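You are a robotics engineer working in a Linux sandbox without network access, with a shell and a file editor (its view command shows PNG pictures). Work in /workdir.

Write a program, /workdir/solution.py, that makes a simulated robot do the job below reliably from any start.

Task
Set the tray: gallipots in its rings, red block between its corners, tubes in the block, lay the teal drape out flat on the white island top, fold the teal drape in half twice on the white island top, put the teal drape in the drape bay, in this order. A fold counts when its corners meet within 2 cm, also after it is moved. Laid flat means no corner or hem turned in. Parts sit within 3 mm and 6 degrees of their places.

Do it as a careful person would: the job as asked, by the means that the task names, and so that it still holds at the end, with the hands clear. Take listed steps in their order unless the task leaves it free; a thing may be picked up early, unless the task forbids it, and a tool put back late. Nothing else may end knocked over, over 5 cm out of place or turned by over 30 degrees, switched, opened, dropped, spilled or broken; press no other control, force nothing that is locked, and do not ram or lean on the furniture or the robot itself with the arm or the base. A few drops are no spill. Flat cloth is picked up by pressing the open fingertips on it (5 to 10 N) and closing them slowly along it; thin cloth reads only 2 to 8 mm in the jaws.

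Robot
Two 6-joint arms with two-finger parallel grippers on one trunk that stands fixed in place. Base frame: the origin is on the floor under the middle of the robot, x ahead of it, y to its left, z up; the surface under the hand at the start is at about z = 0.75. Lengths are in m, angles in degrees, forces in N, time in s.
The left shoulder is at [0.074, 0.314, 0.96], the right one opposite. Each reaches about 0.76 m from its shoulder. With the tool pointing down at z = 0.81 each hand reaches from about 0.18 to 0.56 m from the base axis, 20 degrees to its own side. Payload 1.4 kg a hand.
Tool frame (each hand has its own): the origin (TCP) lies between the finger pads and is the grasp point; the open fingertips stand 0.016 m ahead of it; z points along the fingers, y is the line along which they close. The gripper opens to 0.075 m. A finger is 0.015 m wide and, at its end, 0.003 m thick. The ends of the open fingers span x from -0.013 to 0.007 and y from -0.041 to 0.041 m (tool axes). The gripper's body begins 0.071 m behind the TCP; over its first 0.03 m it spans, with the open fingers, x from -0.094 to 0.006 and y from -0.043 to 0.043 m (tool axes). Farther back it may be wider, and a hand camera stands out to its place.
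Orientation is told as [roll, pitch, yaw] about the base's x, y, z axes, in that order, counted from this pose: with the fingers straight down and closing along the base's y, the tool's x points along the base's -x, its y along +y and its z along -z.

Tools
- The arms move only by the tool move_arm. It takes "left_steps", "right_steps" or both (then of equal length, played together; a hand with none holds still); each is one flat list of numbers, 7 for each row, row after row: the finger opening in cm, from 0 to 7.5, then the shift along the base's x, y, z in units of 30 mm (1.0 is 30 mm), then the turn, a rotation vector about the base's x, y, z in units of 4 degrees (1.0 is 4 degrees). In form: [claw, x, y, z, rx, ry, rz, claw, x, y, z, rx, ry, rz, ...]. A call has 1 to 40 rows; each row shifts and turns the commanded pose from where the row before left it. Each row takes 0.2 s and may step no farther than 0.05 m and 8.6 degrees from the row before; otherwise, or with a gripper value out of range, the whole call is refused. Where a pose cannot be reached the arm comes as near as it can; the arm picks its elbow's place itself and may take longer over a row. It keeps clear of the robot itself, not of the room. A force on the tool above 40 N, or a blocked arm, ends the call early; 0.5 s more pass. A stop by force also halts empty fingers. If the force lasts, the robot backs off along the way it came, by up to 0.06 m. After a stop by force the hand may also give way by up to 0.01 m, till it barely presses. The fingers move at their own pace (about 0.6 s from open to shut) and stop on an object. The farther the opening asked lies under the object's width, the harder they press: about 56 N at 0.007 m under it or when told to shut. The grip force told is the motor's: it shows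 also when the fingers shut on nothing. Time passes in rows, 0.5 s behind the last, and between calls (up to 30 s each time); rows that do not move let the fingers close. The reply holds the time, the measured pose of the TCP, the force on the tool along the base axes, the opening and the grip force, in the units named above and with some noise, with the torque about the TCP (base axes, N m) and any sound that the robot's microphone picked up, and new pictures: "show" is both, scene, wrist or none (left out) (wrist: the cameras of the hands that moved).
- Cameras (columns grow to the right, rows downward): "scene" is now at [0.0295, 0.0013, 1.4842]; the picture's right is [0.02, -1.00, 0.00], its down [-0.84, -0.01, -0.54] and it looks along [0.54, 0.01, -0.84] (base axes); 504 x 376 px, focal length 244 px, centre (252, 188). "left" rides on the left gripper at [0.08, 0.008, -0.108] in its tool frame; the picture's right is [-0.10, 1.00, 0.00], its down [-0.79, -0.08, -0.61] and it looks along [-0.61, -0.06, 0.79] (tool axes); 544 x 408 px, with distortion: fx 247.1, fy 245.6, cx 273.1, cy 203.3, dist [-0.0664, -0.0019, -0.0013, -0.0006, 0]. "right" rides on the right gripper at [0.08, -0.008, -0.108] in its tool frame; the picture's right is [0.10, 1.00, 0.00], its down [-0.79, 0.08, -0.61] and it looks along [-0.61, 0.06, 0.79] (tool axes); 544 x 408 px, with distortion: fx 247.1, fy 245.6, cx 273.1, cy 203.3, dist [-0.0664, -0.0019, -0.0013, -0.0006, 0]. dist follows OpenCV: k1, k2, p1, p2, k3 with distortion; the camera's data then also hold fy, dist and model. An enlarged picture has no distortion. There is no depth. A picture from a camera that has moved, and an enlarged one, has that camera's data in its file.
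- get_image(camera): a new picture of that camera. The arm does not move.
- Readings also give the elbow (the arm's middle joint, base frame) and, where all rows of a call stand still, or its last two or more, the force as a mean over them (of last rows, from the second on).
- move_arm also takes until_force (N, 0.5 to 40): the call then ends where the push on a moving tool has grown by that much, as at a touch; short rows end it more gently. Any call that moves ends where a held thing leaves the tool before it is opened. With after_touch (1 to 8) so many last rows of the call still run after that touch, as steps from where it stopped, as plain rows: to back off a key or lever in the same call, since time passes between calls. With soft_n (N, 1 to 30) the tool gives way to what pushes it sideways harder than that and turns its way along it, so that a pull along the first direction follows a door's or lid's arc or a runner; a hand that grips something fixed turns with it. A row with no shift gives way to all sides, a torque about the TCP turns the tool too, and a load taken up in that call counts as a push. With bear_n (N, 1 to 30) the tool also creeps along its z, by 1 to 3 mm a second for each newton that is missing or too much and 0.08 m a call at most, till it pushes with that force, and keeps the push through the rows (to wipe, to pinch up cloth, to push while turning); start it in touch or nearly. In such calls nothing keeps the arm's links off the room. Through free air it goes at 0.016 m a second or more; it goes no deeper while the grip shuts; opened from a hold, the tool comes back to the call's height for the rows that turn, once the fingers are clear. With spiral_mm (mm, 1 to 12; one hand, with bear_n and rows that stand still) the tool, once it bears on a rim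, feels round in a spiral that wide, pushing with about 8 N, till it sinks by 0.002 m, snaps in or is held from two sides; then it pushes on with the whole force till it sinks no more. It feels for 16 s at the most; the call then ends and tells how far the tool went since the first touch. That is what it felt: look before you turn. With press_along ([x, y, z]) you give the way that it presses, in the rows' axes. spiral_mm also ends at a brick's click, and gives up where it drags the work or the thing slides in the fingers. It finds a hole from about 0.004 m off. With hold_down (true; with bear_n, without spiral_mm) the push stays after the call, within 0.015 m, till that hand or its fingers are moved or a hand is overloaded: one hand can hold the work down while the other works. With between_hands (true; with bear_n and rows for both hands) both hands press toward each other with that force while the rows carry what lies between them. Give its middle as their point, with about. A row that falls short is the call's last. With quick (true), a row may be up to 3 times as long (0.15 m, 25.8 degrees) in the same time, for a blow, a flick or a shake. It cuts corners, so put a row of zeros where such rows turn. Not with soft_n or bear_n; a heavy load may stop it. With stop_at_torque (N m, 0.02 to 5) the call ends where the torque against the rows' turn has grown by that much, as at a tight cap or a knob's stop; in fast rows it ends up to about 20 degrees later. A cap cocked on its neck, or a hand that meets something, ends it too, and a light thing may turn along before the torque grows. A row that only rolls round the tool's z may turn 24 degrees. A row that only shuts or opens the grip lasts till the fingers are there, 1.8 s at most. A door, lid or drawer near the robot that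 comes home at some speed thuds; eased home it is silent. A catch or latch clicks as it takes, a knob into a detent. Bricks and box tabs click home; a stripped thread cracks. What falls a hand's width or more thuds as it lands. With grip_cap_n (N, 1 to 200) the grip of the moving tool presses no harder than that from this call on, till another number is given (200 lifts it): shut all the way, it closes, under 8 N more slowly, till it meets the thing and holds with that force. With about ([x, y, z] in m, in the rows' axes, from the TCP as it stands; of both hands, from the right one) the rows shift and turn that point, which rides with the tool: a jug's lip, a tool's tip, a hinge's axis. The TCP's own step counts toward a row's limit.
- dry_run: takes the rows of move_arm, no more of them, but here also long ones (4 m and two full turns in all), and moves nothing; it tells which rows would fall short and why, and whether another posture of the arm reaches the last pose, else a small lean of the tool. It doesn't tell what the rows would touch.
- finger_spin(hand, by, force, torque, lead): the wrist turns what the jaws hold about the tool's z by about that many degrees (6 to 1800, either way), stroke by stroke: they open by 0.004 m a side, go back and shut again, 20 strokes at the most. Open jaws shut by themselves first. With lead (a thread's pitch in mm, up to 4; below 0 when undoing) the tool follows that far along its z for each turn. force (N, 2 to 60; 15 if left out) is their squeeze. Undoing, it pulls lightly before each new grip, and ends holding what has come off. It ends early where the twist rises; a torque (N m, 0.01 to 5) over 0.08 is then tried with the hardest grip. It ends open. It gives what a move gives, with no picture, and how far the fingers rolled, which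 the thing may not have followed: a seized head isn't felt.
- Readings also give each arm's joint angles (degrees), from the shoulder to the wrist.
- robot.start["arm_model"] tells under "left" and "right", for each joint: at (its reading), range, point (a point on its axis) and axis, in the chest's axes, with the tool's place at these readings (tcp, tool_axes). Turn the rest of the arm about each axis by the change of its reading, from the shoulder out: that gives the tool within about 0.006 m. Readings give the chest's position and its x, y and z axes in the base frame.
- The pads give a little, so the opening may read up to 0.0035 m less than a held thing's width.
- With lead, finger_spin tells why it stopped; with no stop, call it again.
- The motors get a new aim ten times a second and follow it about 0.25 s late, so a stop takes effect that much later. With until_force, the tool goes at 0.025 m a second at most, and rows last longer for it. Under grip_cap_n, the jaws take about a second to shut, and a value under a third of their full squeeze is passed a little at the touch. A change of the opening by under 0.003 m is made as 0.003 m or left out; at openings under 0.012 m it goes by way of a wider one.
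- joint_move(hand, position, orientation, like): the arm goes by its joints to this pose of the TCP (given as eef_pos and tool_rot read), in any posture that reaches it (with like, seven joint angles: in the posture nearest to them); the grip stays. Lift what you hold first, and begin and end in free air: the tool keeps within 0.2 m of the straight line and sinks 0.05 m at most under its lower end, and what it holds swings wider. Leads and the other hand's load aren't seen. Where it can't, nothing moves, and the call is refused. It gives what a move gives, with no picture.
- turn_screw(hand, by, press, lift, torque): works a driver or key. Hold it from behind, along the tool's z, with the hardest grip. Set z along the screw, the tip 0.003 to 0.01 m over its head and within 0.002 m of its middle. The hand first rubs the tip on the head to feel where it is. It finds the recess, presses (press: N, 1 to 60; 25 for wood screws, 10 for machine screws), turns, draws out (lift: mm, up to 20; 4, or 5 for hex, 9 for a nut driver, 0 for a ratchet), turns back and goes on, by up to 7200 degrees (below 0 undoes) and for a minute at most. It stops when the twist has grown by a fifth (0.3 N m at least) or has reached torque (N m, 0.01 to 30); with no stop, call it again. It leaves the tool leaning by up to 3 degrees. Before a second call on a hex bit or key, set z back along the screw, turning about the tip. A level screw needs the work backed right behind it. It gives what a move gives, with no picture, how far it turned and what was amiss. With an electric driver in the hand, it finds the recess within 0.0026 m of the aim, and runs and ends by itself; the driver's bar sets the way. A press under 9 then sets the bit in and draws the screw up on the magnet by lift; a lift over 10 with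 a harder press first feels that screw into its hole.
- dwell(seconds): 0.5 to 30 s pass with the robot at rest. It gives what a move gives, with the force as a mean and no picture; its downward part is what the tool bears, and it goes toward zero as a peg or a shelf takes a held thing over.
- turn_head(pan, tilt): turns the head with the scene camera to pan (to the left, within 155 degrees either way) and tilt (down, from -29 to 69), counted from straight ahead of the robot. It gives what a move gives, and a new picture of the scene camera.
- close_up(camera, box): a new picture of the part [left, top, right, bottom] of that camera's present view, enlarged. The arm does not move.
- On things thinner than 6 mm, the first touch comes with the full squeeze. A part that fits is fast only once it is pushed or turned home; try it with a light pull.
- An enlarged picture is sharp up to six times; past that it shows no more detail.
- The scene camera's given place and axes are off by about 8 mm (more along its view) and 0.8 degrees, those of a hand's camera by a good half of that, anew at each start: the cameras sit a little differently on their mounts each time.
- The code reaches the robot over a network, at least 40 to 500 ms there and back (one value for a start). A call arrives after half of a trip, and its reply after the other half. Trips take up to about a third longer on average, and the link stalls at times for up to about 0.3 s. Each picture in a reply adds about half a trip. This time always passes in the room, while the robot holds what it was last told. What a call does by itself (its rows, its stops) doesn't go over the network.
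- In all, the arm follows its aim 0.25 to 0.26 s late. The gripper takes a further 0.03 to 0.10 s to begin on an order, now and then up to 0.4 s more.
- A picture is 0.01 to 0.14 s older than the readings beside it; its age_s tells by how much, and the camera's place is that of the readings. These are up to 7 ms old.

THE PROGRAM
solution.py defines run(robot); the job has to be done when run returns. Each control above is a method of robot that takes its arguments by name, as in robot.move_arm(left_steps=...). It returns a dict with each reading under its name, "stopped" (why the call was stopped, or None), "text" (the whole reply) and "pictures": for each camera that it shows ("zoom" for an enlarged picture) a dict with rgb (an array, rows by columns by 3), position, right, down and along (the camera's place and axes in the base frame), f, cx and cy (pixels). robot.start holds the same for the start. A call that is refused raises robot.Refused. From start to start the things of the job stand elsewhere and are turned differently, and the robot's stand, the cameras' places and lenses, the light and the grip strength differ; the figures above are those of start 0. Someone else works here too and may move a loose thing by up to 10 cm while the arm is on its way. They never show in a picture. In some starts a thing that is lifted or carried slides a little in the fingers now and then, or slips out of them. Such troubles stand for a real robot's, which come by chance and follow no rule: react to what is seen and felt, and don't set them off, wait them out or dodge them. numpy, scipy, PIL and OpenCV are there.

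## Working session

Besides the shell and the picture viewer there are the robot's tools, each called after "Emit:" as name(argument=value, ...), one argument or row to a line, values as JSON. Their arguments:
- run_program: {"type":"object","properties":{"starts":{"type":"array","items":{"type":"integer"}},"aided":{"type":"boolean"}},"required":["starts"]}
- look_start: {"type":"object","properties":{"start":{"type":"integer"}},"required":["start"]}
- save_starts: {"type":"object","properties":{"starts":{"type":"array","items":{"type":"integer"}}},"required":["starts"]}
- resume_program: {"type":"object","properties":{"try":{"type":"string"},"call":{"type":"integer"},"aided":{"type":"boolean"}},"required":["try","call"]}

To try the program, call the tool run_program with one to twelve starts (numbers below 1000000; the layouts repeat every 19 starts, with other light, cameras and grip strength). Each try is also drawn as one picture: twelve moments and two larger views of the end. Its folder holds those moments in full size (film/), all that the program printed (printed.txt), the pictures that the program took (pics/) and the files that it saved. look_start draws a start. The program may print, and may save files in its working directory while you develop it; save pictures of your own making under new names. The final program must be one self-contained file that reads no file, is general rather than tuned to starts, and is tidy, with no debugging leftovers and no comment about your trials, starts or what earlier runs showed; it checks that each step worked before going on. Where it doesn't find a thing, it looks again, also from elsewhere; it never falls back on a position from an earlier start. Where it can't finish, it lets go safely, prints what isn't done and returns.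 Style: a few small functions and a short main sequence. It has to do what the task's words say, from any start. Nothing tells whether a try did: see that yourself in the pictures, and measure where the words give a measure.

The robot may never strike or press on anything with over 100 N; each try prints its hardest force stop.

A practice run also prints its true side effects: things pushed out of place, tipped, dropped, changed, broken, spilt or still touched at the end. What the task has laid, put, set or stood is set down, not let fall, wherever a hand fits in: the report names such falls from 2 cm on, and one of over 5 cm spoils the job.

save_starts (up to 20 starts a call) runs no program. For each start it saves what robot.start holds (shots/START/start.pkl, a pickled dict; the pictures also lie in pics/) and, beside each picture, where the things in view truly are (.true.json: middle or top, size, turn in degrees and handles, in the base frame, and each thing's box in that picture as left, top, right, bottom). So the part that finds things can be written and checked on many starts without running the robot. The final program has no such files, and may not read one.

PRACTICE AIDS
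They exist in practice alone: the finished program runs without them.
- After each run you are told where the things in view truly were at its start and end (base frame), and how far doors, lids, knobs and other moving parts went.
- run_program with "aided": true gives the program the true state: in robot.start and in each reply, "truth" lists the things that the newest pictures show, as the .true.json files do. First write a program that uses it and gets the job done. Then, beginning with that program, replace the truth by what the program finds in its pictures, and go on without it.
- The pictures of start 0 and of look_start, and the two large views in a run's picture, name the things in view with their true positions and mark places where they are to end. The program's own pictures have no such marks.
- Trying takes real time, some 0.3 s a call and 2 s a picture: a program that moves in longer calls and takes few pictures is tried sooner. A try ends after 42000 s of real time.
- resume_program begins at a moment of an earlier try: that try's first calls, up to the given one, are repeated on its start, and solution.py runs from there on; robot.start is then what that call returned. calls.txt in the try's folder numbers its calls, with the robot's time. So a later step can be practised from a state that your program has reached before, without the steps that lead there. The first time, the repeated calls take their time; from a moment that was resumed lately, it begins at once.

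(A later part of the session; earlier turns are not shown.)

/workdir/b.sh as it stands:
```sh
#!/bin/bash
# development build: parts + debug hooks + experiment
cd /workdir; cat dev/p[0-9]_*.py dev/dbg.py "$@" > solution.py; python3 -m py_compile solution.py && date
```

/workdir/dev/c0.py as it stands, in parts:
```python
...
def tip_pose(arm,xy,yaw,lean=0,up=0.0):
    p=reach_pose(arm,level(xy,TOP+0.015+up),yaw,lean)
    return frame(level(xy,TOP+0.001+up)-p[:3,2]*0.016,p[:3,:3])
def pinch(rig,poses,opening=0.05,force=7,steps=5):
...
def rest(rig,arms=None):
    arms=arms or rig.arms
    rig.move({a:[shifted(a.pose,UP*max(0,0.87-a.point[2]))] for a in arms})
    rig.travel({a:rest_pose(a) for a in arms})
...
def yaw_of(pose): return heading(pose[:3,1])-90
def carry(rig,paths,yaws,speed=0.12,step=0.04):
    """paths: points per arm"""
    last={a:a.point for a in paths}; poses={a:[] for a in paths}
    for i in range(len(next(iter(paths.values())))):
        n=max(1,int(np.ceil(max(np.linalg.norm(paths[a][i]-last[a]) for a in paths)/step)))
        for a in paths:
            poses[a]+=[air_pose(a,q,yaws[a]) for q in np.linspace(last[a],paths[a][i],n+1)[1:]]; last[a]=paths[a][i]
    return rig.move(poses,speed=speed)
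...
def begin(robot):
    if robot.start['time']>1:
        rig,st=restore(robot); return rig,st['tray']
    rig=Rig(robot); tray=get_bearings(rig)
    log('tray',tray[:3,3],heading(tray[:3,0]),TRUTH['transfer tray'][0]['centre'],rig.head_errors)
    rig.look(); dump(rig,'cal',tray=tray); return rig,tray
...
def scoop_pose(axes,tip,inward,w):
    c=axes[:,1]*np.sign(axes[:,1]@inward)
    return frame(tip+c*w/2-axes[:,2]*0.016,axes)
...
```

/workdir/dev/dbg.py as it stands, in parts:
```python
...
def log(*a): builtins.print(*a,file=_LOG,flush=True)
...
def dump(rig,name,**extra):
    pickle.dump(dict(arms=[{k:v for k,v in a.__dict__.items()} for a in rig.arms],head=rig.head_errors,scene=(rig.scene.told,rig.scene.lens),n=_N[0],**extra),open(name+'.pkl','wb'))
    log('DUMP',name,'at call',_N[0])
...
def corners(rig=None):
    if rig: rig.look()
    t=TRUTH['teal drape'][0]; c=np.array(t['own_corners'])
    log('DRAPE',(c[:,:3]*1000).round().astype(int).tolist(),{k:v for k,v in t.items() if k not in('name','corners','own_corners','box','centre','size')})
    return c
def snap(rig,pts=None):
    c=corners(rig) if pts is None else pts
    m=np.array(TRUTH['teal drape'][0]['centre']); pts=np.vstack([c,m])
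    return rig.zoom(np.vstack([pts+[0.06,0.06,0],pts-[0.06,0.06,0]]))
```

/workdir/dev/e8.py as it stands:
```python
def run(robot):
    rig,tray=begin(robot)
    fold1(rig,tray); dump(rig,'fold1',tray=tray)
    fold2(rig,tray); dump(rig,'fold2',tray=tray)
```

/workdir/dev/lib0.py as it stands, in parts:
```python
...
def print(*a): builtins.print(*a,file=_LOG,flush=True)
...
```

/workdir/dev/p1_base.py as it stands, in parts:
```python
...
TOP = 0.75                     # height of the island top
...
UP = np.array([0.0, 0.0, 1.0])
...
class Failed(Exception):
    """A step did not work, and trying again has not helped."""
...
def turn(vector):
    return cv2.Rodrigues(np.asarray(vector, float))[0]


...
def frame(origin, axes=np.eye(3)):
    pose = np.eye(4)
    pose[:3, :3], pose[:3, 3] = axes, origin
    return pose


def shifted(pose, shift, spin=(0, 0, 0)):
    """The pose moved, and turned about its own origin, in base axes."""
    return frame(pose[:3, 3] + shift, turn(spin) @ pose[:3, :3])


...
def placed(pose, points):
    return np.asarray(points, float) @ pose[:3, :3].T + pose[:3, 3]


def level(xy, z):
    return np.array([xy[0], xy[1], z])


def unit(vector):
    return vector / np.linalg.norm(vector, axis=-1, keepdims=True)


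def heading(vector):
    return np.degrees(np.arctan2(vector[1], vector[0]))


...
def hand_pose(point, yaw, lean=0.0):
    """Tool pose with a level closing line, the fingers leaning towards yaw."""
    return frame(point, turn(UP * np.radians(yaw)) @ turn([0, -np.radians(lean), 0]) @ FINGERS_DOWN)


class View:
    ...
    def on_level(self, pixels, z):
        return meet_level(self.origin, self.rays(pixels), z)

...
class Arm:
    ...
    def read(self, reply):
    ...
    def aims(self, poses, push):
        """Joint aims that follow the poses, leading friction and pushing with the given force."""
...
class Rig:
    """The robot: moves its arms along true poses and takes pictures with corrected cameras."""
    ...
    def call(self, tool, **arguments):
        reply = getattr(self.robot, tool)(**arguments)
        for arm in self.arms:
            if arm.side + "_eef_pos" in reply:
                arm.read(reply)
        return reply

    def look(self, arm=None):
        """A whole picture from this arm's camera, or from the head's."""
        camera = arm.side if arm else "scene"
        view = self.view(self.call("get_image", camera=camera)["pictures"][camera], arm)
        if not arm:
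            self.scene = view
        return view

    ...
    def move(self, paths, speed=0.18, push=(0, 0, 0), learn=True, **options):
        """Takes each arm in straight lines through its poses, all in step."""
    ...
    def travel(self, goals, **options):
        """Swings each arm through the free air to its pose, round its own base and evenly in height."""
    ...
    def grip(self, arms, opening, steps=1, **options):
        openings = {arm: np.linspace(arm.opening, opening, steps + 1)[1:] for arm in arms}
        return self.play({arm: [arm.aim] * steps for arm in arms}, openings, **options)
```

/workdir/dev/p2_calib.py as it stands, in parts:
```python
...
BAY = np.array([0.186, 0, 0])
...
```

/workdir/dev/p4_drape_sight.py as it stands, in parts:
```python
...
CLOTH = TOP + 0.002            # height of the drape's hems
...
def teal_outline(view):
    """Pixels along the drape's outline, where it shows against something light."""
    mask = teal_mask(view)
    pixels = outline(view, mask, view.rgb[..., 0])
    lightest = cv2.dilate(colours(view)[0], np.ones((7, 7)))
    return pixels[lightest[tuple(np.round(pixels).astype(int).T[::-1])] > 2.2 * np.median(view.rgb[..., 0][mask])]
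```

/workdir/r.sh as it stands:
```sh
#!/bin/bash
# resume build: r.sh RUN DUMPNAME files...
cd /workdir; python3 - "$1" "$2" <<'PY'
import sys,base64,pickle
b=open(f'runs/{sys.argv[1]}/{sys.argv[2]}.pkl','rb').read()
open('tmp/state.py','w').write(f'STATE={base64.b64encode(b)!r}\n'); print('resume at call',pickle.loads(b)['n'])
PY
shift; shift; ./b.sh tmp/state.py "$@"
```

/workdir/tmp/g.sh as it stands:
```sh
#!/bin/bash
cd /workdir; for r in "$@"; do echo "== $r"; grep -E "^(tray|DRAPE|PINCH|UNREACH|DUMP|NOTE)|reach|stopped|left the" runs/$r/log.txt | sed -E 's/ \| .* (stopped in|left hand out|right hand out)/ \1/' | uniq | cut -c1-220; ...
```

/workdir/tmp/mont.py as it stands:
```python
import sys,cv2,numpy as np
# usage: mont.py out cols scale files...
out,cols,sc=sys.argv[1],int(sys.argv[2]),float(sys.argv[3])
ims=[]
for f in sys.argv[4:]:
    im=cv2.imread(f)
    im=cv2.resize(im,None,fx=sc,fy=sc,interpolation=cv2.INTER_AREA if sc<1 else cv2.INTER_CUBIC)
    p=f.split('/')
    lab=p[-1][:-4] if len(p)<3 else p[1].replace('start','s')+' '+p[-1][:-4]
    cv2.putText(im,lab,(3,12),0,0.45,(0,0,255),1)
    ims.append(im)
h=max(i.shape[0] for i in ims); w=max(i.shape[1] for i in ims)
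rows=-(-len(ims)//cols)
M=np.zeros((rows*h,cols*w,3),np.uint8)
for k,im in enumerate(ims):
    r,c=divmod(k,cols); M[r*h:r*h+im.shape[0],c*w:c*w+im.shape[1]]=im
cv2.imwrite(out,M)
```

```bash
cd /workdir
cat > dev/c1.py <<'E'
exec_caps=None
def joints(a,ang):
    chain,pts=np.eye(4),[]
    for point,axis,angle in zip(a.points,a.axes,ang-a.zero):
        pts.append(placed(chain,point)); spin=turn(axis*angle); chain=chain@frame(point-spin@point,spin)
    return np.array(pts),chain@a.tool
def balls(a,ang):
    P,T=joints(a,ang+a.offsets); t=lambda *p:placed(T,p)
    caps=[(P[1],P[2],0.06,'up'),(P[2],P[3],0.045,'fore'),(P[3],P[4],0.04,'w1'),(P[4],P[5],0.04,'w2'),(t(-0.044,0,-0.13),t(-0.044,0,-0.1),0.06,'body'),(t(-0.044,0,-0.13),t(0.08,0,-0.108),0.025,'cam'),(t(-0.03,0,-0.06),t(0,0,0),0.035,'fing')]
    return np.vstack([np.c_[np.linspace(p,q,8),np.full(8,r)] for p,q,r,n in caps]),[n for *_,n in caps for _ in range(8)]
def clear(L,qa,R,qb):
    (A,na),(B,nb)=balls(L,qa),balls(R,qb)
    D=np.linalg.norm(A[:,None,:3]-B[None,:,:3],axis=2)-A[:,3:]-B[:,3]
    i,j=np.unravel_index(D.argmin(),D.shape); return round(float(D.min()),3),na[i],nb[j]
_play=Rig.play
def play(self,aims,openings=None,**o):
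    n=len(next(iter(aims.values())))
    c=min((*clear(self.left,aims.get(self.left,[self.left.angles]*n)[i],self.right,aims.get(self.right,[self.right.angles]*n)[i]),i) for i in range(n))
    if c[0]<0.04: log('NOTE clearance',c,n)
    if c[0]<0.005: raise Failed('arms would touch')
    return _play(self,aims,openings,**o)
Rig.play=play
def lay_off(rig,Q,w,yaws,opening=0.04):
    """end of a lay-down at Q, moving along w"""
    carry(rig,{a:[Q[a]+UP*0.026] for a in Q},yaws,speed=0.06)
    rig.grip(list(Q),opening,2)
    carry(rig,{a:[Q[a]+UP*0.026+w*0.035,Q[a]+UP*0.04+w*0.06,Q[a]+UP*0.09+w*0.06] for a in Q},yaws,speed=0.06)
def fold1(rig,tray,side=0.022,opening=0.04):
    L,R=rig.arms
    A,B,C,D=corners()
    ml,mr=(A+D)/2,(B+C)/2; v=unit(level(ml-mr,0)); u=np.cross(v,UP)
    poses={L:tip_pose(L,ml-v*side,heading(v)),R:tip_pose(R,mr+v*side,heading(v))}
    pinch(rig,poses,opening)
    yaws={a:yaw_of(p) for a,p in poses.items()}
    P={a:level(p[:3,3]+p[:3,2]*0.016,TOP) for a,p in poses.items()}
    xf=tray[0,3]-0.09+0.045; Q={a:P[a]+u*(xf-P[L][0]) for a in P}
    carry(rig,{a:[P[a]+UP*0.22,Q[a]+UP*0.22+u*0.22] for a in P},yaws)
    carry(rig,{a:[Q[a]+UP*0.2+u*0.22,Q[a]+UP*0.15+u*0.14,Q[a]+UP*0.04+u*0.025] for a in P},yaws)
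    lay_off(rig,Q,-u,yaws); rest(rig); snap(rig)
def scoop(rig,edges,opening=0.05,out=0.008,force=10,steps=5):
    """edges: arm -> (edge point, inward, yaw, lean)"""
    arms=list(edges); ax={a:hand_pose([0,0,0],y,l)[:3,:3] for a,(e,n,y,l) in edges.items()}
    tip={a:level(e-n*out,TOP) for a,(e,n,*_) in edges.items()}; poses={}
    for a,(e,n,*_) in edges.items():
        a.opening=opening
        rig.travel({a:shifted(scoop_pose(ax[a],tip[a],n,opening),-ax[a][:,2]*0.06)})
    for a,(e,n,*_) in edges.items():
        v=rig.look(a); q=v.on_level(teal_outline(v),CLOTH+0.002)-e; t=np.cross(UP,n)
        d=(q@n)[(np.abs(q@t)<0.05)&(np.abs(q@n)<0.04)]; log('NOTE edge',a.side,len(d),np.median(d))
        tip[a]=tip[a]+n*np.median(d); poses[a]=scoop_pose(ax[a],tip[a],n,opening)
    rig.move({a:[shifted(p,UP*0.016)] for a,p in poses.items()},speed=0.1)
    rig.move({a:[shifted(p,UP*0.003)] for a,p in poses.items()},speed=0.03,learn=False)
    rig.move({a:[p] for a,p in poses.items()},speed=0.03,push=-UP*force)
    for a in arms: rig.call('close_up',camera=a.side,box=[185,100,365,235])
    ops=np.r_[np.linspace(opening,0.012,steps)[1:],0]
    path={a:[scoop_pose(ax[a],tip[a]+edges[a][1]*(opening-w),edges[a][1],w) for w in np.maximum(ops,0.004)] for a in arms}
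    if rig.play({a:a.aims(path[a],-UP*force) for a in arms},{a:ops for a in arms}): rig.grip(arms,0)
    rig.move({a:[shifted(path[a][-1],UP*0.02)] for a in arms},speed=0.05,learn=False)
    log('PINCH scoop',opening,[a.width for a in arms])
    return {a:path[a][-1] for a in arms}
def fold2(rig,tray,opening=0.045,out=0.008,force=10):
    L,R=rig.arms
    A,B,C,D=corners()
    ml,mr=(A+D)/2,(B+C)/2; v=unit(level(ml-mr,0)); u=np.cross(v,UP)
    M=level((ml+mr)/2,TOP)
    poses=scoop(rig,{L:(M-u*0.197,u,heading(-v),35),R:(M,-u,heading(v),15)},opening,out,force)
    for a in rig.arms: rig.look(a)
    snap(rig)
    yaws={a:yaw_of(p) for a,p in poses.items()}
    P={a:level(p[:3,3]+p[:3,2]*0.016,TOP) for a,p in poses.items()}
    mid=(P[L]+P[R])/2; end=np.array([tray[0,3]+BAY[0]-0.03,tray[1,3]-0.13-0.05,TOP]); Q={a:P[a]+end-mid for a in P}
    def pose(a,q,l): return hand_pose(q,yaws[a],l)
    carry(rig,{a:[P[a]+UP*0.1+v*0.03,P[a]+UP*0.22+v*0.06,Q[a]+UP*0.22-v*0.19] for a in P},yaws)
    rig.look(R); snap(rig)
    carry(rig,{a:[Q[a]+UP*0.185-v*0.19,Q[a]+UP*0.14-v*0.125,Q[a]+UP*0.04-v*0.025] for a in P},yaws)
    snap(rig)
    lay_off(rig,Q,v,yaws)
    for a in (R,L): rest(rig,[a])
    snap(rig)
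E
./r.sh 012_start14 flat dev/c0.py dev/c1.py dev/e8.py
```

```text
resume at call 47
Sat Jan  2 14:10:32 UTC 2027
```

Emit:
resume_program(
  try="012_start14",
  call=47,
  aided=true,
)

```text
start 14: the program crashed; ended at 166 s after 25 calls; force stops 0; side effects: et drape is still touched; picture: runs/019_start14/film.png
truly, at the start (base frame, m): steel gallipot middle [0.297, 0.261, 0.765], turned -72.0 degrees; steel gallipot middle [0.381, 0.255, 0.765], turned 105.0 degrees; red tube block middle [0.491, 0.275, 0.764], turned -83.0 degrees; flushing tube middle [0.564, 0.294, 0.794], turned -93.0 degrees; flushing tube middle [0.608, 0.292, 0.794], turned -93.0 degrees; teal drape middle [0.379, -0.332, 0.756], its own corners [[0.26, -0.202, 0.751], [0.279, -0.554, 0.751], [0.473, -0.445, 0.751], [0.458, -0.109, 0.751]], 47% lying open; white island top top [0.475, -0.265, 0.75], turned -90.0 degrees; drape bay top [0.486, 0.08, 0.754], turned -90.0 degrees; transfer tray middle [0.428, 0.08, 0.76], turned -90.0 degrees; island labels drawer middle [0.36, 0.015, 0.617], slid to 0.0 (shut 0.0, open 0.361); white tube stand middle [0.586, 0.293, 0.763], turned -93.0 degrees
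truly, at the end (base frame, m): steel gallipot middle [0.297, 0.261, 0.765], turned -72.0 degrees; steel gallipot middle [0.381, 0.255, 0.765], turned 105.0 degrees; red tube block middle [0.491, 0.275, 0.764], turned -83.0 degrees; flushing tube middle [0.564, 0.294, 0.794], turned -93.0 degrees; flushing tube middle [0.608, 0.292, 0.794], turned -93.0 degrees; teal drape middle [0.325, -0.239, 0.753], its own corners [[0.388, -0.051, 0.751], [0.437, -0.398, 0.751], [0.438, -0.409, 0.752], [0.407, -0.057, 0.752]], 49% lying open; white island top top [0.475, -0.265, 0.75], turned -90.0 degrees; drape bay top [0.486, 0.08, 0.754], turned -90.0 degrees; island labels drawer middle [0.36, 0.015, 0.617], slid to 0.0 (shut 0.0, open 0.361); transfer tray middle [0.428, 0.08, 0.76], turned -90.0 degrees; island denuding drawer middle [0.36, -0.595, 0.617], slid to 0.0 (shut 0.0, open 0.361); island fourth cable flap middle [0.808, -0.112, 0.742], turned to -0.0 degrees (shut 0.0, open 95.0)
truly, parts that move: island labels drawer slides from 0 (shut) to 361 (open) mm: 0 at the start, 0 to 0 on the way, 0 at the end; island denuding drawer slides from 0 (shut) to 361 (open) mm: 0 at the start, 0 to 0 on the way, 0 at the end; island fourth cable flap turns from 0 (shut) to 95 (open) degrees: -0 at the start, -0 to -0 on the way, -0 at the end; island blocks drawer slides from 0 (shut) to 361 (open) mm: 0 at the start, 0 to 0 on the way, 0 at the end
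Traceback (most recent call last):
  File "solution.py", line 919, in run
    fold2(rig,tray); dump(rig,'fold2',tray=tray)
    ~~~~~^^^^^^^^^^
  File "solution.py", line 902, in fold2
    poses=scoop(rig,{L:(M-u*0.197,u,heading(-v),35),R:(M,-u,heading(v),15)},opening,out,force)
  File "solution.py", line 893, in scoop
    if rig.play({a:a.aims(path[a],-UP*force) for a in arms},{a:ops for a in arms}): rig.grip(arms,0)
       ~~~~~~~~^^^^^^^^^^^^^^^^^^^^^^^^^^^^^^^^^^^^^^^^^^^^^^^^^^^^^^^^^^^^^^^^^^^
  File "solution.py", line 856, in play
    if c[0]<0.005: raise Failed('arms would touch')
                   ^^^^^^^^^^^^^^^^^^^^^^^^^^^^^^^^
<run_path>.Failed: arms would touch
```

```bash
cd /workdir && tmp/g.sh 019_start14; python3 tmp/mont.py tmp/m.png 3 0.9 $(ls runs/019_start14/pics/*.png | tail -5) runs/019_start14/film/11*
```

```text
== 019_start14
DRAPE [[232, -75, 751], [222, -424, 751], [627, -436, 751], [634, -81, 752]] {'top_z': 0.759, 'lies_open': 0.99}
PINCH [0.0077, 0.0026]
#59 move_arm t=138.2 left hand out of reach, approached as far as the arm can: row 4 (row 4: the arm would meet the robot's body; short by 0.005 m and 0.0 degrees)
DRAPE [[388, -51, 751], [437, -398, 751], [438, -409, 752], [407, -57, 752]] {'top_z': 0.781, 'lies_open': 0.5}
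DUMP fold1 at call 63
DRAPE [[388, -51, 751], [437, -398, 751], [438, -409, 752], [407, -57, 752]] {'top_z': 0.781, 'lies_open': 0.5}
NOTE edge left 23 0.017705298154209237
NOTE edge right 110 -0.00901035981475445
NOTE clearance (0.034, 'body', 'body', 2) 3
NOTE clearance (0.033, 'body', 'body', 2) 3
NOTE clearance (0.035, 'body', 'body', 0) 2
NOTE clearance (0.002, 'body', 'body', 4) 5
```

View /workdir/tmp/m.png

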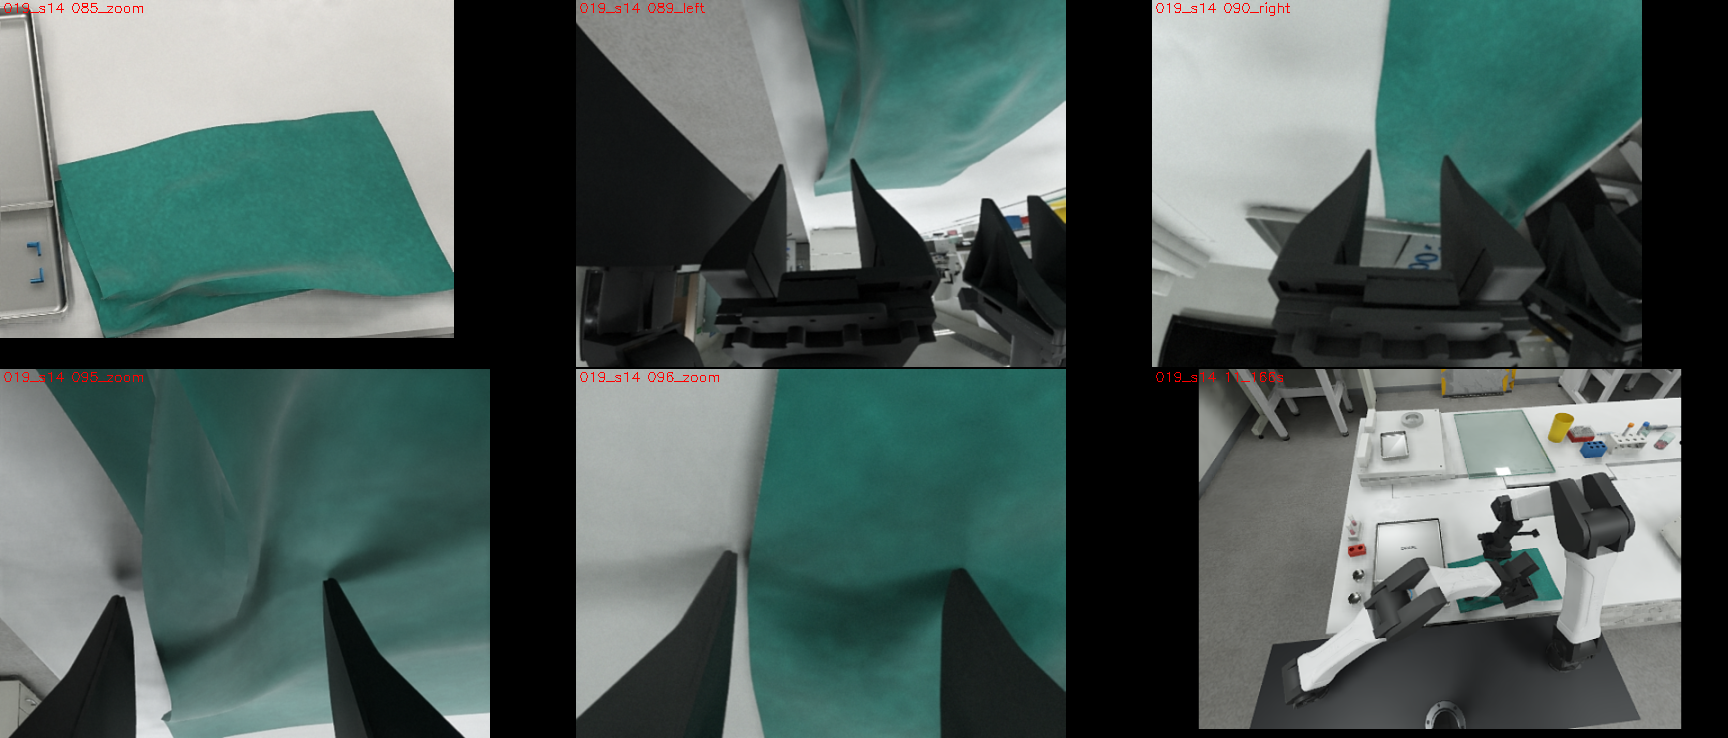

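```bash
cd /workdir
tail -3 runs/019_start14/calls.txt; python3 - <<'E'
s=open('dev/c1.py').read()
s=s.replace("(t(-0.044,0,-0.13),t(-0.044,0,-0.1),0.06,'body')","(t(-0.03,0,-0.115),t(-0.055,0,-0.11),0.05,'body')")
a=s.index('def lay_off'); b=s.index('def fold1')
s=s[:a]+'''def lay_off(rig,Q,w,yaws,opening=0.05):
    """end of a lay-down at Q, moving along w"""
    carry(rig,{a:[Q[a]+UP*0.022] for a in Q},yaws,speed=0.06)
    P={a:a.pose for a in Q}; ops=np.array([0.015,0.03,opening])
    path={a:[shifted(P[a],w*o/2*abs(P[a][:3,1]@w)+UP*o*0.1) for o in ops] for a in Q}
    rig.play({a:a.aims(path[a],np.zeros(3)) for a in Q},{a:ops for a in Q})
    rig.move({a:[shifted(a.pose,UP*0.06)] for a in Q},speed=0.08)
'''+s[b:]
s=s.replace("xf=tray[0,3]-0.09+0.045;","xf=tray[0,3]-0.09+0.05;")
s=s.replace("R:(M,-u,heading(v),15)","R:(M,-u,heading(-v),0)").replace("def fold2(rig,tray,opening=0.045,out=0.008","def fold2(rig,tray,opening=0.04,out=0.007")
s=s.replace("""    def pose(a,q,l): return hand_pose(q,yaws[a],l)
""","""    yaws[R]+=15
""")
s=s.replace("    lay_off(rig,Q,-u,yaws)","    dump(rig,'lay1',tray=tray,Q=[Q[a] for a in rig.arms],w=-u,yaws=[yaws[a] for a in rig.arms]); lay_off(rig,Q,-u,yaws)")
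open('dev/c1.py','w').write(s)
E
./r.sh 012_start14 flat dev/c0.py dev/c1.py dev/e8.py
```

```text
70 165.3 s move_arm
71 165.6 s close_up
72 166.0 s close_up
resume at call 47
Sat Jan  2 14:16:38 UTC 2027
```

Emit:
resume_program(
  try="012_start14",
  call=47,
  aided=true,
)

```text
start 14: the program crashed; ended at 163 s after 20 calls; force stops 0; side effects: none; picture: runs/020_start14/film.png
truly, at the start (base frame, m): steel gallipot middle [0.297, 0.261, 0.765], turned -72.0 degrees; steel gallipot middle [0.381, 0.255, 0.765], turned 105.0 degrees; red tube block middle [0.491, 0.275, 0.764], turned -83.0 degrees; flushing tube middle [0.564, 0.294, 0.794], turned -93.0 degrees; flushing tube middle [0.608, 0.292, 0.794], turned -93.0 degrees; teal drape middle [0.379, -0.332, 0.756], its own corners [[0.26, -0.202, 0.751], [0.279, -0.554, 0.751], [0.473, -0.445, 0.751], [0.458, -0.109, 0.751]], 47% lying open; white island top top [0.475, -0.265, 0.75], turned -90.0 degrees; drape bay top [0.486, 0.08, 0.754], turned -90.0 degrees; transfer tray middle [0.428, 0.08, 0.76], turned -90.0 degrees; island labels drawer middle [0.36, 0.015, 0.617], slid to 0.0 (shut 0.0, open 0.361); white tube stand middle [0.586, 0.293, 0.763], turned -93.0 degrees
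truly, at the end (base frame, m): red tube block middle [0.491, 0.275, 0.764], turned -83.0 degrees; flushing tube middle [0.564, 0.294, 0.794], turned -93.0 degrees; flushing tube middle [0.608, 0.292, 0.794], turned -93.0 degrees; teal drape middle [0.344, -0.245, 0.753], its own corners [[0.432, -0.059, 0.751], [0.434, -0.399, 0.751], [0.43, -0.425, 0.756], [0.44, -0.068, 0.753]], 49% lying open; white island top top [0.475, -0.265, 0.75], turned -90.0 degrees; drape bay top [0.486, 0.08, 0.754], turned -90.0 degrees; island labels drawer middle [0.36, 0.015, 0.617], slid to 0.0 (shut 0.0, open 0.361); transfer tray middle [0.428, 0.08, 0.76], turned -90.0 degrees; island fourth cable flap middle [0.808, -0.112, 0.742], turned to -0.0 degrees (shut 0.0, open 95.0); island denuding drawer middle [0.36, -0.595, 0.617], slid to 0.0 (shut 0.0, open 0.361)
truly, parts that move: island labels drawer slides from 0 (shut) to 361 (open) mm: 0 at the start, 0 to 0 on the way, 0 at the end; island denuding drawer slides from 0 (shut) to 361 (open) mm: 0 at the start, 0 to 0 on the way, 0 at the end; island fourth cable flap turns from 0 (shut) to 95 (open) degrees: -0 at the start, -0 to -0 on the way, -0 at the end; island blocks drawer slides from 0 (shut) to 361 (open) mm: 0 at the start, 0 to 0 on the way, 0 at the end
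  return _methods._mean(a, axis=axis, dtype=dtype,
  ret = ret.dtype.type(ret / rcount)
Traceback (most recent call last):
  File "solution.py", line 921, in run
    fold2(rig,tray); dump(rig,'fold2',tray=tray)
    ~~~~~^^^^^^^^^^
  File "solution.py", line 904, in fold2
    poses=scoop(rig,{L:(M-u*0.197,u,heading(-v),35),R:(M,-u,heading(-v),0)},opening,out,force)
  File "solution.py", line 889, in scoop
    rig.move({a:[shifted(p,UP*0.016)] for a,p in poses.items()},speed=0.1)
    ~~~~~~~~^^^^^^^^^^^^^^^^^^^^^^^^^^^^^^^^^^^^^^^^^^^^^^^^^^^^^^^^^^^^^^
  File "solution.py", line 326, in move
    count = max(steps_needed(last[arm], paths[arm][index], speed * 0.2, 7.5) for arm in paths)
  File "solution.py", line 326, in <genexpr>
    count = max(steps_needed(last[arm], paths[arm][index], speed * 0.2, 7.5) for arm in paths)
                ~~~~~~~~~~~~^^^^^^^^^^^^^^^^^^^^^^^^^^^^^^^^^^^^^^^^^^^^^^^^
  File "solution.py", line 260, in steps_needed
    return max(1, int(np.ceil(max(np.linalg.norm(step[:3]) / shift, np.degrees(np.linalg.norm(step[3:])) / degrees))))
                  ~~~^^^^^^^^^^^^^^^^^^^^^^^^^^^^^^^^^^^^^^^^^^^^^^^^^^^^^^^^^^^^^^^^^^^^^^^^^^^^^^^^^^^^^^^^^^^^^^^^
ValueError: cannot convert float NaN to integer
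```

```bash
cd /workdir && tmp/g.sh 020_start14; python3 tmp/mont.py tmp/m.png 3 1 $(ls runs/020_start14/pics/*.png | tail -3); grep -E "^#(4[89]|5[0-9]|6[0-2]) move" runs/020_start14/log.txt | sed -E 's/\]\[[^]]*\]/]/g; s/move_arm//; s/ +/ /g' | cut -c1-230
```

```text
== 020_start14
DRAPE [[232, -75, 751], [222, -424, 751], [627, -436, 751], [634, -81, 752]] {'top_z': 0.759, 'lies_open': 0.99}
PINCH [0.0022, 0.0019]
DUMP lay1 at call 56
DRAPE [[432, -59, 751], [434, -399, 751], [430, -425, 756], [440, -68, 753]] {'top_z': 0.773, 'lies_open': 0.49}
DUMP fold1 at call 63
DRAPE [[432, -59, 751], [434, -399, 751], [430, -425, 756], [440, -68, 753]] {'top_z': 0.773, 'lies_open': 0.49}
NOTE edge left 0 nan
NOTE edge right 127 -0.003673189149120696
#49 t=112.8 | l n=26 at [ 0.4347 -0.0966 0.8361] err [ 2. -3.9 1. ] F[ 1.1 -0.8 0.5] w=0.04 g=0.1 | r n=26 at [ 0.4262 -0.4075 0.838 ] err [1.1 0.5 1. ] F[-5. 1.4 1.2] w=0.0397 g=0.1 
#50 t=114.2 | l n=3 at [ 0.433 -0.0929 0.7781] err [ 0.4 -0.2 0.8] F[-4.1 2.9 1.9] w=0.04 g=0.1 | r n=3 at [ 0.4235 -0.4066 0.7782] err [-1.5 1.4 -0.8] F[-3.5 2.7 2.1] w=0.0397 g=0.0 
#51 t=115.5 | l n=2 at [ 0.4332 -0.0915 0.7699] err [0.6 1.2 1.7] F[ 0.2 -0.6 2.3] w=0.04 g=0.0 | r n=2 at [ 0.4253 -0.4075 0.7704] err [0.3 0.5 0.4] F[-1.5 1. 1.5] w=0.0397 g=0.1 
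#52 t=116.5 | l n=1 at [ 0.4321 -0.0928 0.7661] err [-0.5 -0.1 0.8] F[-4.2 3.3 9.8] w=0.04 g=0.0 | r n=1 at [ 0.4207 -0.4095 0.7608] err [-4.2 -1.5 -6.3] F[0.6 0.9 7.5] w=0.0397 g=0.1 
#53 t=128.5 | l n=5 at [ 0.4377 -0.0997 0.7666] err [ 4.9 -6.9 1.7] F[-1.8 1.3 8.5] w=0.0022 g=51.8 | r n=5 at [ 0.4197 -0.4082 0.7612] err [-5.2 -0.2 -5.9] F[-0.2 -0.3 7.4] w=0.0026 g=16.5 
#54 t=130.1 | l n=4 at [ 0.4385 -0.0977 0.7868] err [ 5.7 -4.9 1.9] F[ 4.8 -4.5 -0.2] w=0.0022 g=51.7 | r n=4 at [ 0.4226 -0.4055 0.7861] err [-2.4 2.5 -0.9] F[ 2.7 1.2 -3.1] w=0.0019 g=13.8 
#55 t=134.0 | l n=13 at [ 0.4733 -0.1023 0.9715] err [-1.4 -1.2 1.6] F[-5.1 3.3 -1.8] w=0.0022 g=52.1 | r n=13 at [ 0.4666 -0.4098 0.9674] err [-0.5 -0.8 -2.6] F[-6.1 3.7 -2.1] w=0.0019 g=13.3 
#56 t=138.3 | l n=15 at [ 0.2816 -0.1013 0.7897] err [ 2. -5.1 -0. ] F[-2.9 4.6 1.9] w=0.0022 g=52.1 | r n=15 at [ 0.2712 -0.4015 0.7901] err [-1. 2.8 0.1] F[-0.1 1.8 1.5] w=0.0019 g=13.7 
#57 t=139.8 | l n=3 at [ 0.2621 -0.1017 0.7751] err [ 7.5 -6.1 3.4] F[ 3.2 -5.5 1.9] w=0.0022 g=52.5 | r n=3 at [ 0.247 -0.4004 0.7729] err [-0.1 3.3 0.9] F[2.9 1.3 3.2] w=0.0019 g=15.1 
#58 t=141.2 | l n=3 at [ 0.235 -0.0933 0.7747] err [-2. 7.8 -5.8] F[ 3.3 -4.8 -0.7] w=0.0502 g=0.1 | r n=3 at [ 0.2219 -0.4019 0.779 ] err [-0.2 -2.1 1.2] F[ 2.7 -2. -1.2] w=0.0499 g=0.1 
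#59 t=142.8 | l n=4 at [ 0.2348 -0.0908 0.8302] err [-0.1 2.4 -4.6] F[-0.5 2.1 -3.2] w=0.0502 g=0.1 | r n=4 at [ 0.2218 -0.4026 0.839 ] err [-0.1 -0.7 0.1] F[ 0. 0. -1.9] w=0.0499 g=0.1 
#60 t=144.0 | l n=2 at [ 0.2345 -0.0895 0.8674] err [-0.3 1.3 -2.7] F[ 0.2 -0.6 -1.1] w=0.0502 g=0.1 | r n=2 at [ 0.2222 -0.4035 0.87 ] err [ 0.3 -0.9 0. ] F[ 0.5 0.2 -1.3] w=0.0499 g=0.0 
#61 t=150.1 | l n=26 at [0.1669 0.5277 0.9375] err [-3.1 -2.2 -2.7] F[ 0.5 0.3 -1.2] w=0.0502 g=0.1 | r n=26 at [ 0.1698 -0.5303 0.9393] err [-0.1 -0.3 -0.7] F[-1.1 3. -0.5] w=0.0499 g=0.2 
```

View /workdir/tmp/m.png

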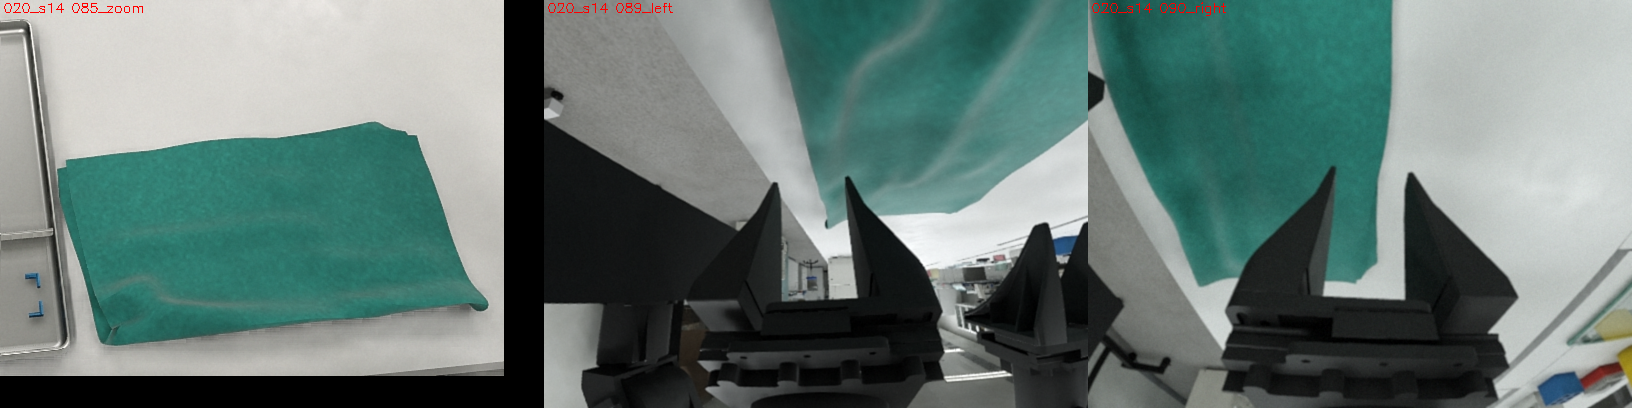

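```bash
cd /workdir && cat > dev/e9.py <<'E'
def run(robot):
    rig,tray=begin(robot)
    L,R=rig.arms; side=0.022
    A,B,C,D=corners()
    ml,mr=(A+D)/2,(B+C)/2; v=unit(level(ml-mr,0)); u=np.cross(v,UP)
    poses={L:tip_pose(L,ml-v*side,heading(v)),R:tip_pose(R,mr+v*side,heading(v))}
    pinch(rig,poses,0.04)
    yaws={a:yaw_of(p) for a,p in poses.items()}
    P={a:level(a.point+a.pose[:3,2]*0.016,TOP) for a,p in poses.items()}
    xf=tray[0,3]-0.09+0.05; Q={a:P[a]+u*(xf-P[L][0]) for a in P}
    def go(*pts,speed=0.12,wide=0): carry(rig,{a:[Q[a]+u*x+UP*z+v*wide*(1 if a is L else -1) for x,z in pts] for a in P},yaws,speed=speed)
    go((0.175,0.2)); corners(rig)
    go((0.175,0.22)); corners(rig)
    go((0.175,0.25)); snap(rig); dump(rig,'hang',tray=tray)
    V={'old':[(0.22,0.22),(0.22,0.2),(0.14,0.15),(0.025,0.04),(0,0.025)],
       'glide':[(0.30,0.245),(0.30,0.22),(0.2,0.185),(0.14,0.15),(0.025,0.04),(0,0.025)]}
    for name,wide,speed in [('old',0,0.12),('glide',0,0.12),('old',0.005,0.12),('glide',0.005,0.12),('glide',-0.005,0.12),('glide',0.0,0.22),('old',0,0.22)]:
      for rep in range(2):
        log('NOTE',name,wide,speed)
        go((0.12,0.15),(0.17,0.245),V[name][0],wide=wide)
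        if rep==0: corners(rig)
        go(*V[name][1:],speed=speed,wide=wide); corners(rig)
E
./r.sh 012_start14 flat dev/c0.py dev/c1.py dev/e9.py
```

```text
resume at call 47
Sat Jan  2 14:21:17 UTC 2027
```

Emit:
resume_program(
  try="012_start14",
  call=47,
  aided=true,
)

```text
start 14: the program ran to its end; ended at 293 s after 63 calls; force stops 0; side effects: et drape is still touched; picture: runs/021_start14/film.png
truly, at the start (base frame, m): steel gallipot middle [0.297, 0.261, 0.765], turned -72.0 degrees; steel gallipot middle [0.381, 0.255, 0.765], turned 105.0 degrees; red tube block middle [0.491, 0.275, 0.764], turned -83.0 degrees; flushing tube middle [0.564, 0.294, 0.794], turned -93.0 degrees; flushing tube middle [0.608, 0.292, 0.794], turned -93.0 degrees; teal drape middle [0.379, -0.332, 0.756], its own corners [[0.26, -0.202, 0.751], [0.279, -0.554, 0.751], [0.473, -0.445, 0.751], [0.458, -0.109, 0.751]], 47% lying open; white island top top [0.475, -0.265, 0.75], turned -90.0 degrees; drape bay top [0.486, 0.08, 0.754], turned -90.0 degrees; transfer tray middle [0.428, 0.08, 0.76], turned -90.0 degrees; island labels drawer middle [0.36, 0.015, 0.617], slid to 0.0 (shut 0.0, open 0.361); white tube stand middle [0.586, 0.293, 0.763], turned -93.0 degrees
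truly, at the end (base frame, m): steel gallipot middle [0.297, 0.261, 0.765], turned -72.0 degrees; steel gallipot middle [0.381, 0.255, 0.765], turned 105.0 degrees; red tube block middle [0.491, 0.275, 0.764], turned -83.0 degrees; flushing tube middle [0.564, 0.294, 0.794], turned -93.0 degrees; flushing tube middle [0.608, 0.292, 0.794], turned -93.0 degrees; teal drape middle [0.334, -0.254, 0.754], its own corners [[0.346, -0.136, 0.751], [0.427, -0.419, 0.751], [0.431, -0.437, 0.751], [0.418, -0.082, 0.751]], 47% lying open; white island top top [0.475, -0.265, 0.75], turned -90.0 degrees; drape bay top [0.486, 0.08, 0.754], turned -90.0 degrees; island labels drawer middle [0.36, 0.015, 0.617], slid to 0.0 (shut 0.0, open 0.361); transfer tray middle [0.428, 0.08, 0.76], turned -90.0 degrees; island denuding drawer middle [0.36, -0.595, 0.617], slid to 0.0 (shut 0.0, open 0.361)
truly, parts that move: island labels drawer slides from 0 (shut) to 361 (open) mm: 0 at the start, 0 to 0 on the way, 0 at the end; island denuding drawer slides from 0 (shut) to 361 (open) mm: 0 at the start, 0 to 0 on the way, 0 at the end; island fourth cable flap turns from 0 (shut) to 95 (open) degrees: -0 at the start, -0 to -0 on the way, -0 at the end; island blocks drawer slides from 0 (shut) to 361 (open) mm: 0 at the start, 0 to 0 on the way, 0 at the end; island third cable flap turns from 0 (shut) to 95 (open) degrees: -0 at the start, -0 to -0 on the way, -0 at the end
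```

```bash
cd /workdir; tmp/g.sh 021_start14 | sed "s/'top_z'//; s/'lies_open'//"; python3 tmp/mont.py tmp/m.png 3 1 $(ls runs/021_start14/pics/*zoom.png | tail -1)
```

```text
== 021_start14
DRAPE [[232, -75, 751], [222, -424, 751], [627, -436, 751], [634, -81, 752]] {: 0.759, : 0.99}
PINCH [0.0019, 0.0022]
DRAPE [[343, -89, 763], [402, -432, 755], [466, -448, 768], [473, -92, 752]] {: 0.952, : 0.21}
DRAPE [[339, -95, 783], [408, -428, 775], [465, -447, 788], [455, -92, 770]] {: 0.972, : 0.17}
DRAPE [[344, -90, 816], [406, -427, 805], [421, -450, 817], [453, -95, 806]] {: 1.003, : 0.16}
DUMP hang at call 61
NOTE old 0 0.12
DRAPE [[383, -99, 780], [458, -432, 773], [480, -451, 784], [507, -97, 774]] {: 0.971, : 0.16}
DRAPE [[326, -100, 751], [426, -414, 751], [423, -438, 751], [416, -82, 752]] {: 0.78, : 0.46}
NOTE old 0 0.12
DRAPE [[340, -122, 751], [425, -416, 751], [427, -439, 751], [421, -82, 751]] {: 0.778, : 0.47}
NOTE glide 0 0.12
DRAPE [[482, -101, 801], [550, -437, 802], [544, -457, 818], [575, -107, 810]] {: 1.001, : 0.15}
DRAPE [[344, -134, 751], [432, -414, 751], [435, -433, 751], [418, -77, 751]] {: 0.777, : 0.47}
NOTE glide 0 0.12
DRAPE [[345, -135, 751], [430, -415, 751], [432, -434, 751], [418, -78, 751]] {: 0.776, : 0.47}
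NOTE old 0.005 0.12
DRAPE [[401, -119, 784], [455, -432, 777], [458, -451, 787], [490, -97, 776]] {: 0.975, : 0.12}
DRAPE [[345, -133, 751], [427, -418, 751], [426, -434, 751], [414, -82, 751]] {: 0.777, : 0.46}
NOTE old 0.005 0.12
DRAPE [[348, -132, 751], [430, -418, 751], [427, -433, 751], [416, -82, 751]] {: 0.777, : 0.46}
NOTE glide 0.005 0.12
DRAPE [[483, -103, 798], [549, -441, 801], [547, -453, 816], [582, -98, 812]] {: 0.999, : 0.16}
DRAPE [[339, -134, 751], [426, -420, 751], [424, -441, 751], [423, -85, 752]] {: 0.776, : 0.47}
NOTE glide 0.005 0.12
DRAPE [[403, -56, 751], [428, -412, 751], [431, -445, 751], [453, -88, 752]] {: 0.776, : 0.55}
NOTE glide -0.005 0.12
DRAPE [[539, -84, 789], [533, -428, 799], [577, -458, 815], [559, -103, 811]] {: 0.998, : 0.14}
DRAPE [[409, -57, 751], [424, -414, 751], [432, -441, 751], [454, -84, 751]] {: 0.776, : 0.54}
NOTE glide -0.005 0.12
DRAPE [[429, -63, 751], [427, -420, 751], [434, -443, 751], [452, -87, 752]] {: 0.776, : 0.54}
NOTE glide 0.0 0.22
DRAPE [[478, -95, 799], [534, -426, 797], [576, -458, 813], [551, -104, 810]] {: 0.997, : 0.15}
DRAPE [[376, -59, 751], [427, -411, 751], [433, -445, 751], [449, -87, 752]] {: 0.777, : 0.52}
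NOTE glide 0.0 0.22
DRAPE [[383, -83, 751], [427, -420, 751], [434, -439, 751], [436, -82, 751]] {: 0.778, : 0.51}
NOTE old 0 0.22
DRAPE [[393, -137, 790], [447, -424, 775], [519, -447, 792], [480, -95, 779]] {: 0.974, : 0.16}
DRAPE [[349, -128, 751], [427, -419, 751], [436, -439, 751], [437, -83, 751]] {: 0.776, : 0.5}
NOTE old 0 0.22
DRAPE [[346, -136, 751], [427, -419, 751], [431, -437, 751], [418, -82, 751]] {: 0.776, : 0.47}
```

```bash
cd /workdir && python3 - <<'E'
import cv2,glob,numpy as np
fs=sorted(glob.glob('runs/021_start14/pics/*.png')); print(len(fs),[f[-13:] for f in fs[-30:]])
z=[f for f in fs if 'zoom' in f][-1]; i=fs.index(z)
ims=[cv2.imread(z)]+[cv2.resize(cv2.imread(f)[150:270,240:400],(504,376),interpolation=cv2.INTER_CUBIC) for f in (fs[i-3],fs[i+1],fs[i+2],fs[i+4],fs[-1])]
cv2.imwrite('tmp/m.png',np.vstack([np.hstack(ims[:3]),np.hstack(ims[3:])]))
E
```

```text
27 ['/065_zoom.png', '066_scene.png', '076_scene.png', '078_scene.png', '080_scene.png', '/081_zoom.png', '083_scene.png', '085_scene.png', '089_scene.png', '091_scene.png', '093_scene.png', '097_scene.png', '099_scene.png', '101_scene.png', '105_scene.png', '107_scene.png', '109_scene.png', '113_scene.png', '115_scene.png', '117_scene.png', '120_scene.png', '122_scene.png', '124_scene.png', '127_scene.png', '129_scene.png', '131_scene.png', '134_scene.png']
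```

View /workdir/tmp/m.png

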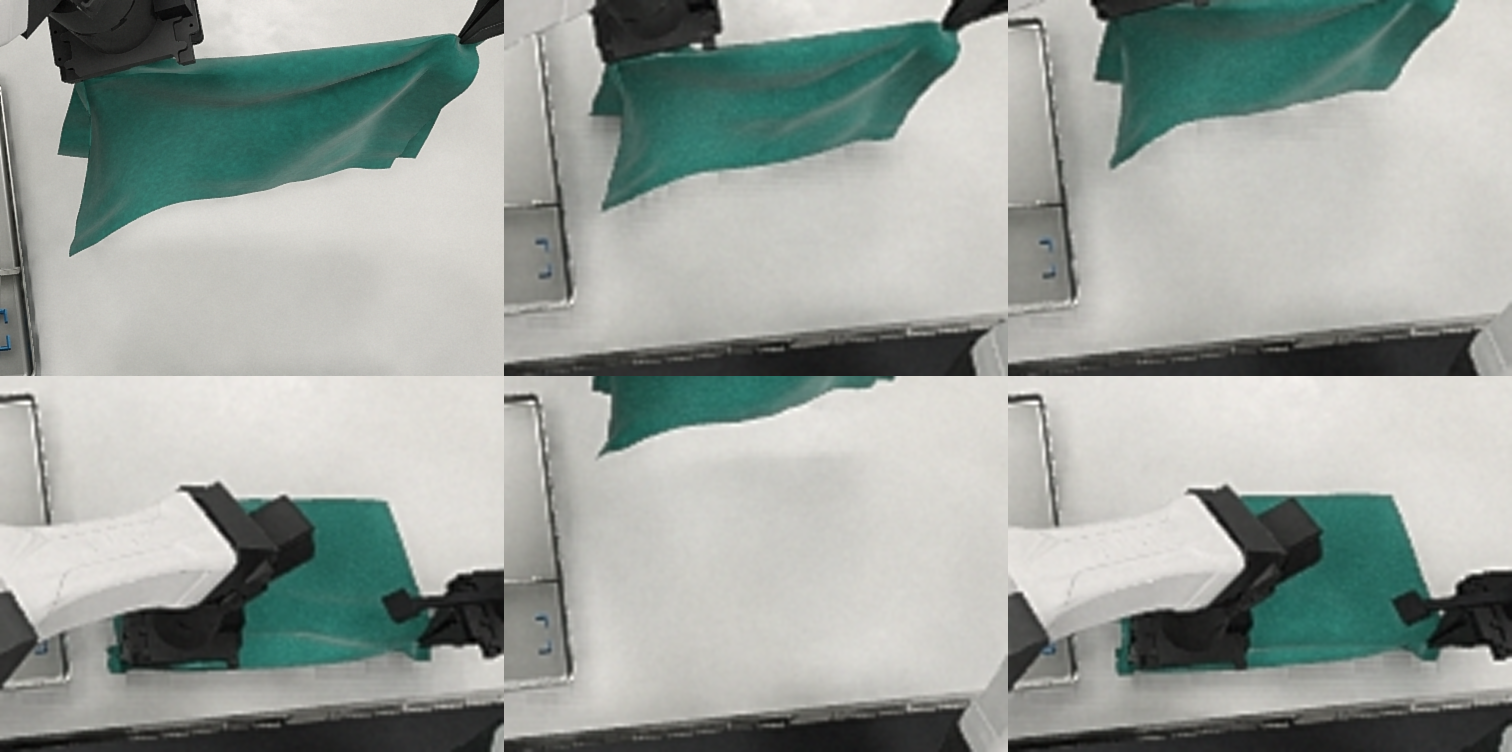

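```bash
cd /workdir
cat > dev/e10.py <<'E'
def run(robot):
    rig,tray=begin(robot)
    L,R=rig.arms
    A,B,C,D=corners()
    ml,mr=(A+D)/2,(B+C)/2; v=unit(level(ml-mr,0)); u=np.cross(v,UP)
    e=level(mr-u*0.095,TOP); t=level(ml-u*0.095,TOP)
    p=scoop(rig,{R:(e,v,heading(u),0)},0.04,0.007,10)[R]
    rig.look(R); snap(rig); dump(rig,'held',tray=tray)
    S=np.linalg.norm(t-e)
    def pose(s,z,tilt): 
        a=turn(-u*np.radians(tilt))@p[:3,:3]
        return frame(e+v*s+UP*z-a[:,2]*0.016,a)
    for s,z,tilt in [(0.07,0.06,10),(0.13,0.08,20),(0.2,0.07,30),(0.27,0.045,35),(S-0.025,0.015,35)]:
        rig.move({R:[pose(s,z,tilt)]},speed=0.1); snap(rig)
    P=R.pose; ops=np.array([0.015,0.03,0.04])
    rig.play({R:R.aims([shifted(P,v*o*0.6+UP*o*0.2) for o in ops],np.zeros(3))},{R:ops})
    rig.move({R:[shifted(R.pose,UP*0.06+v*0.01)]},speed=0.08)
    rest(rig,[R]); snap(rig)
E
./r.sh 012_start14 fold1 dev/c0.py dev/c1.py dev/e10.py
```

```text
resume at call 69
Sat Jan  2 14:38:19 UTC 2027
```

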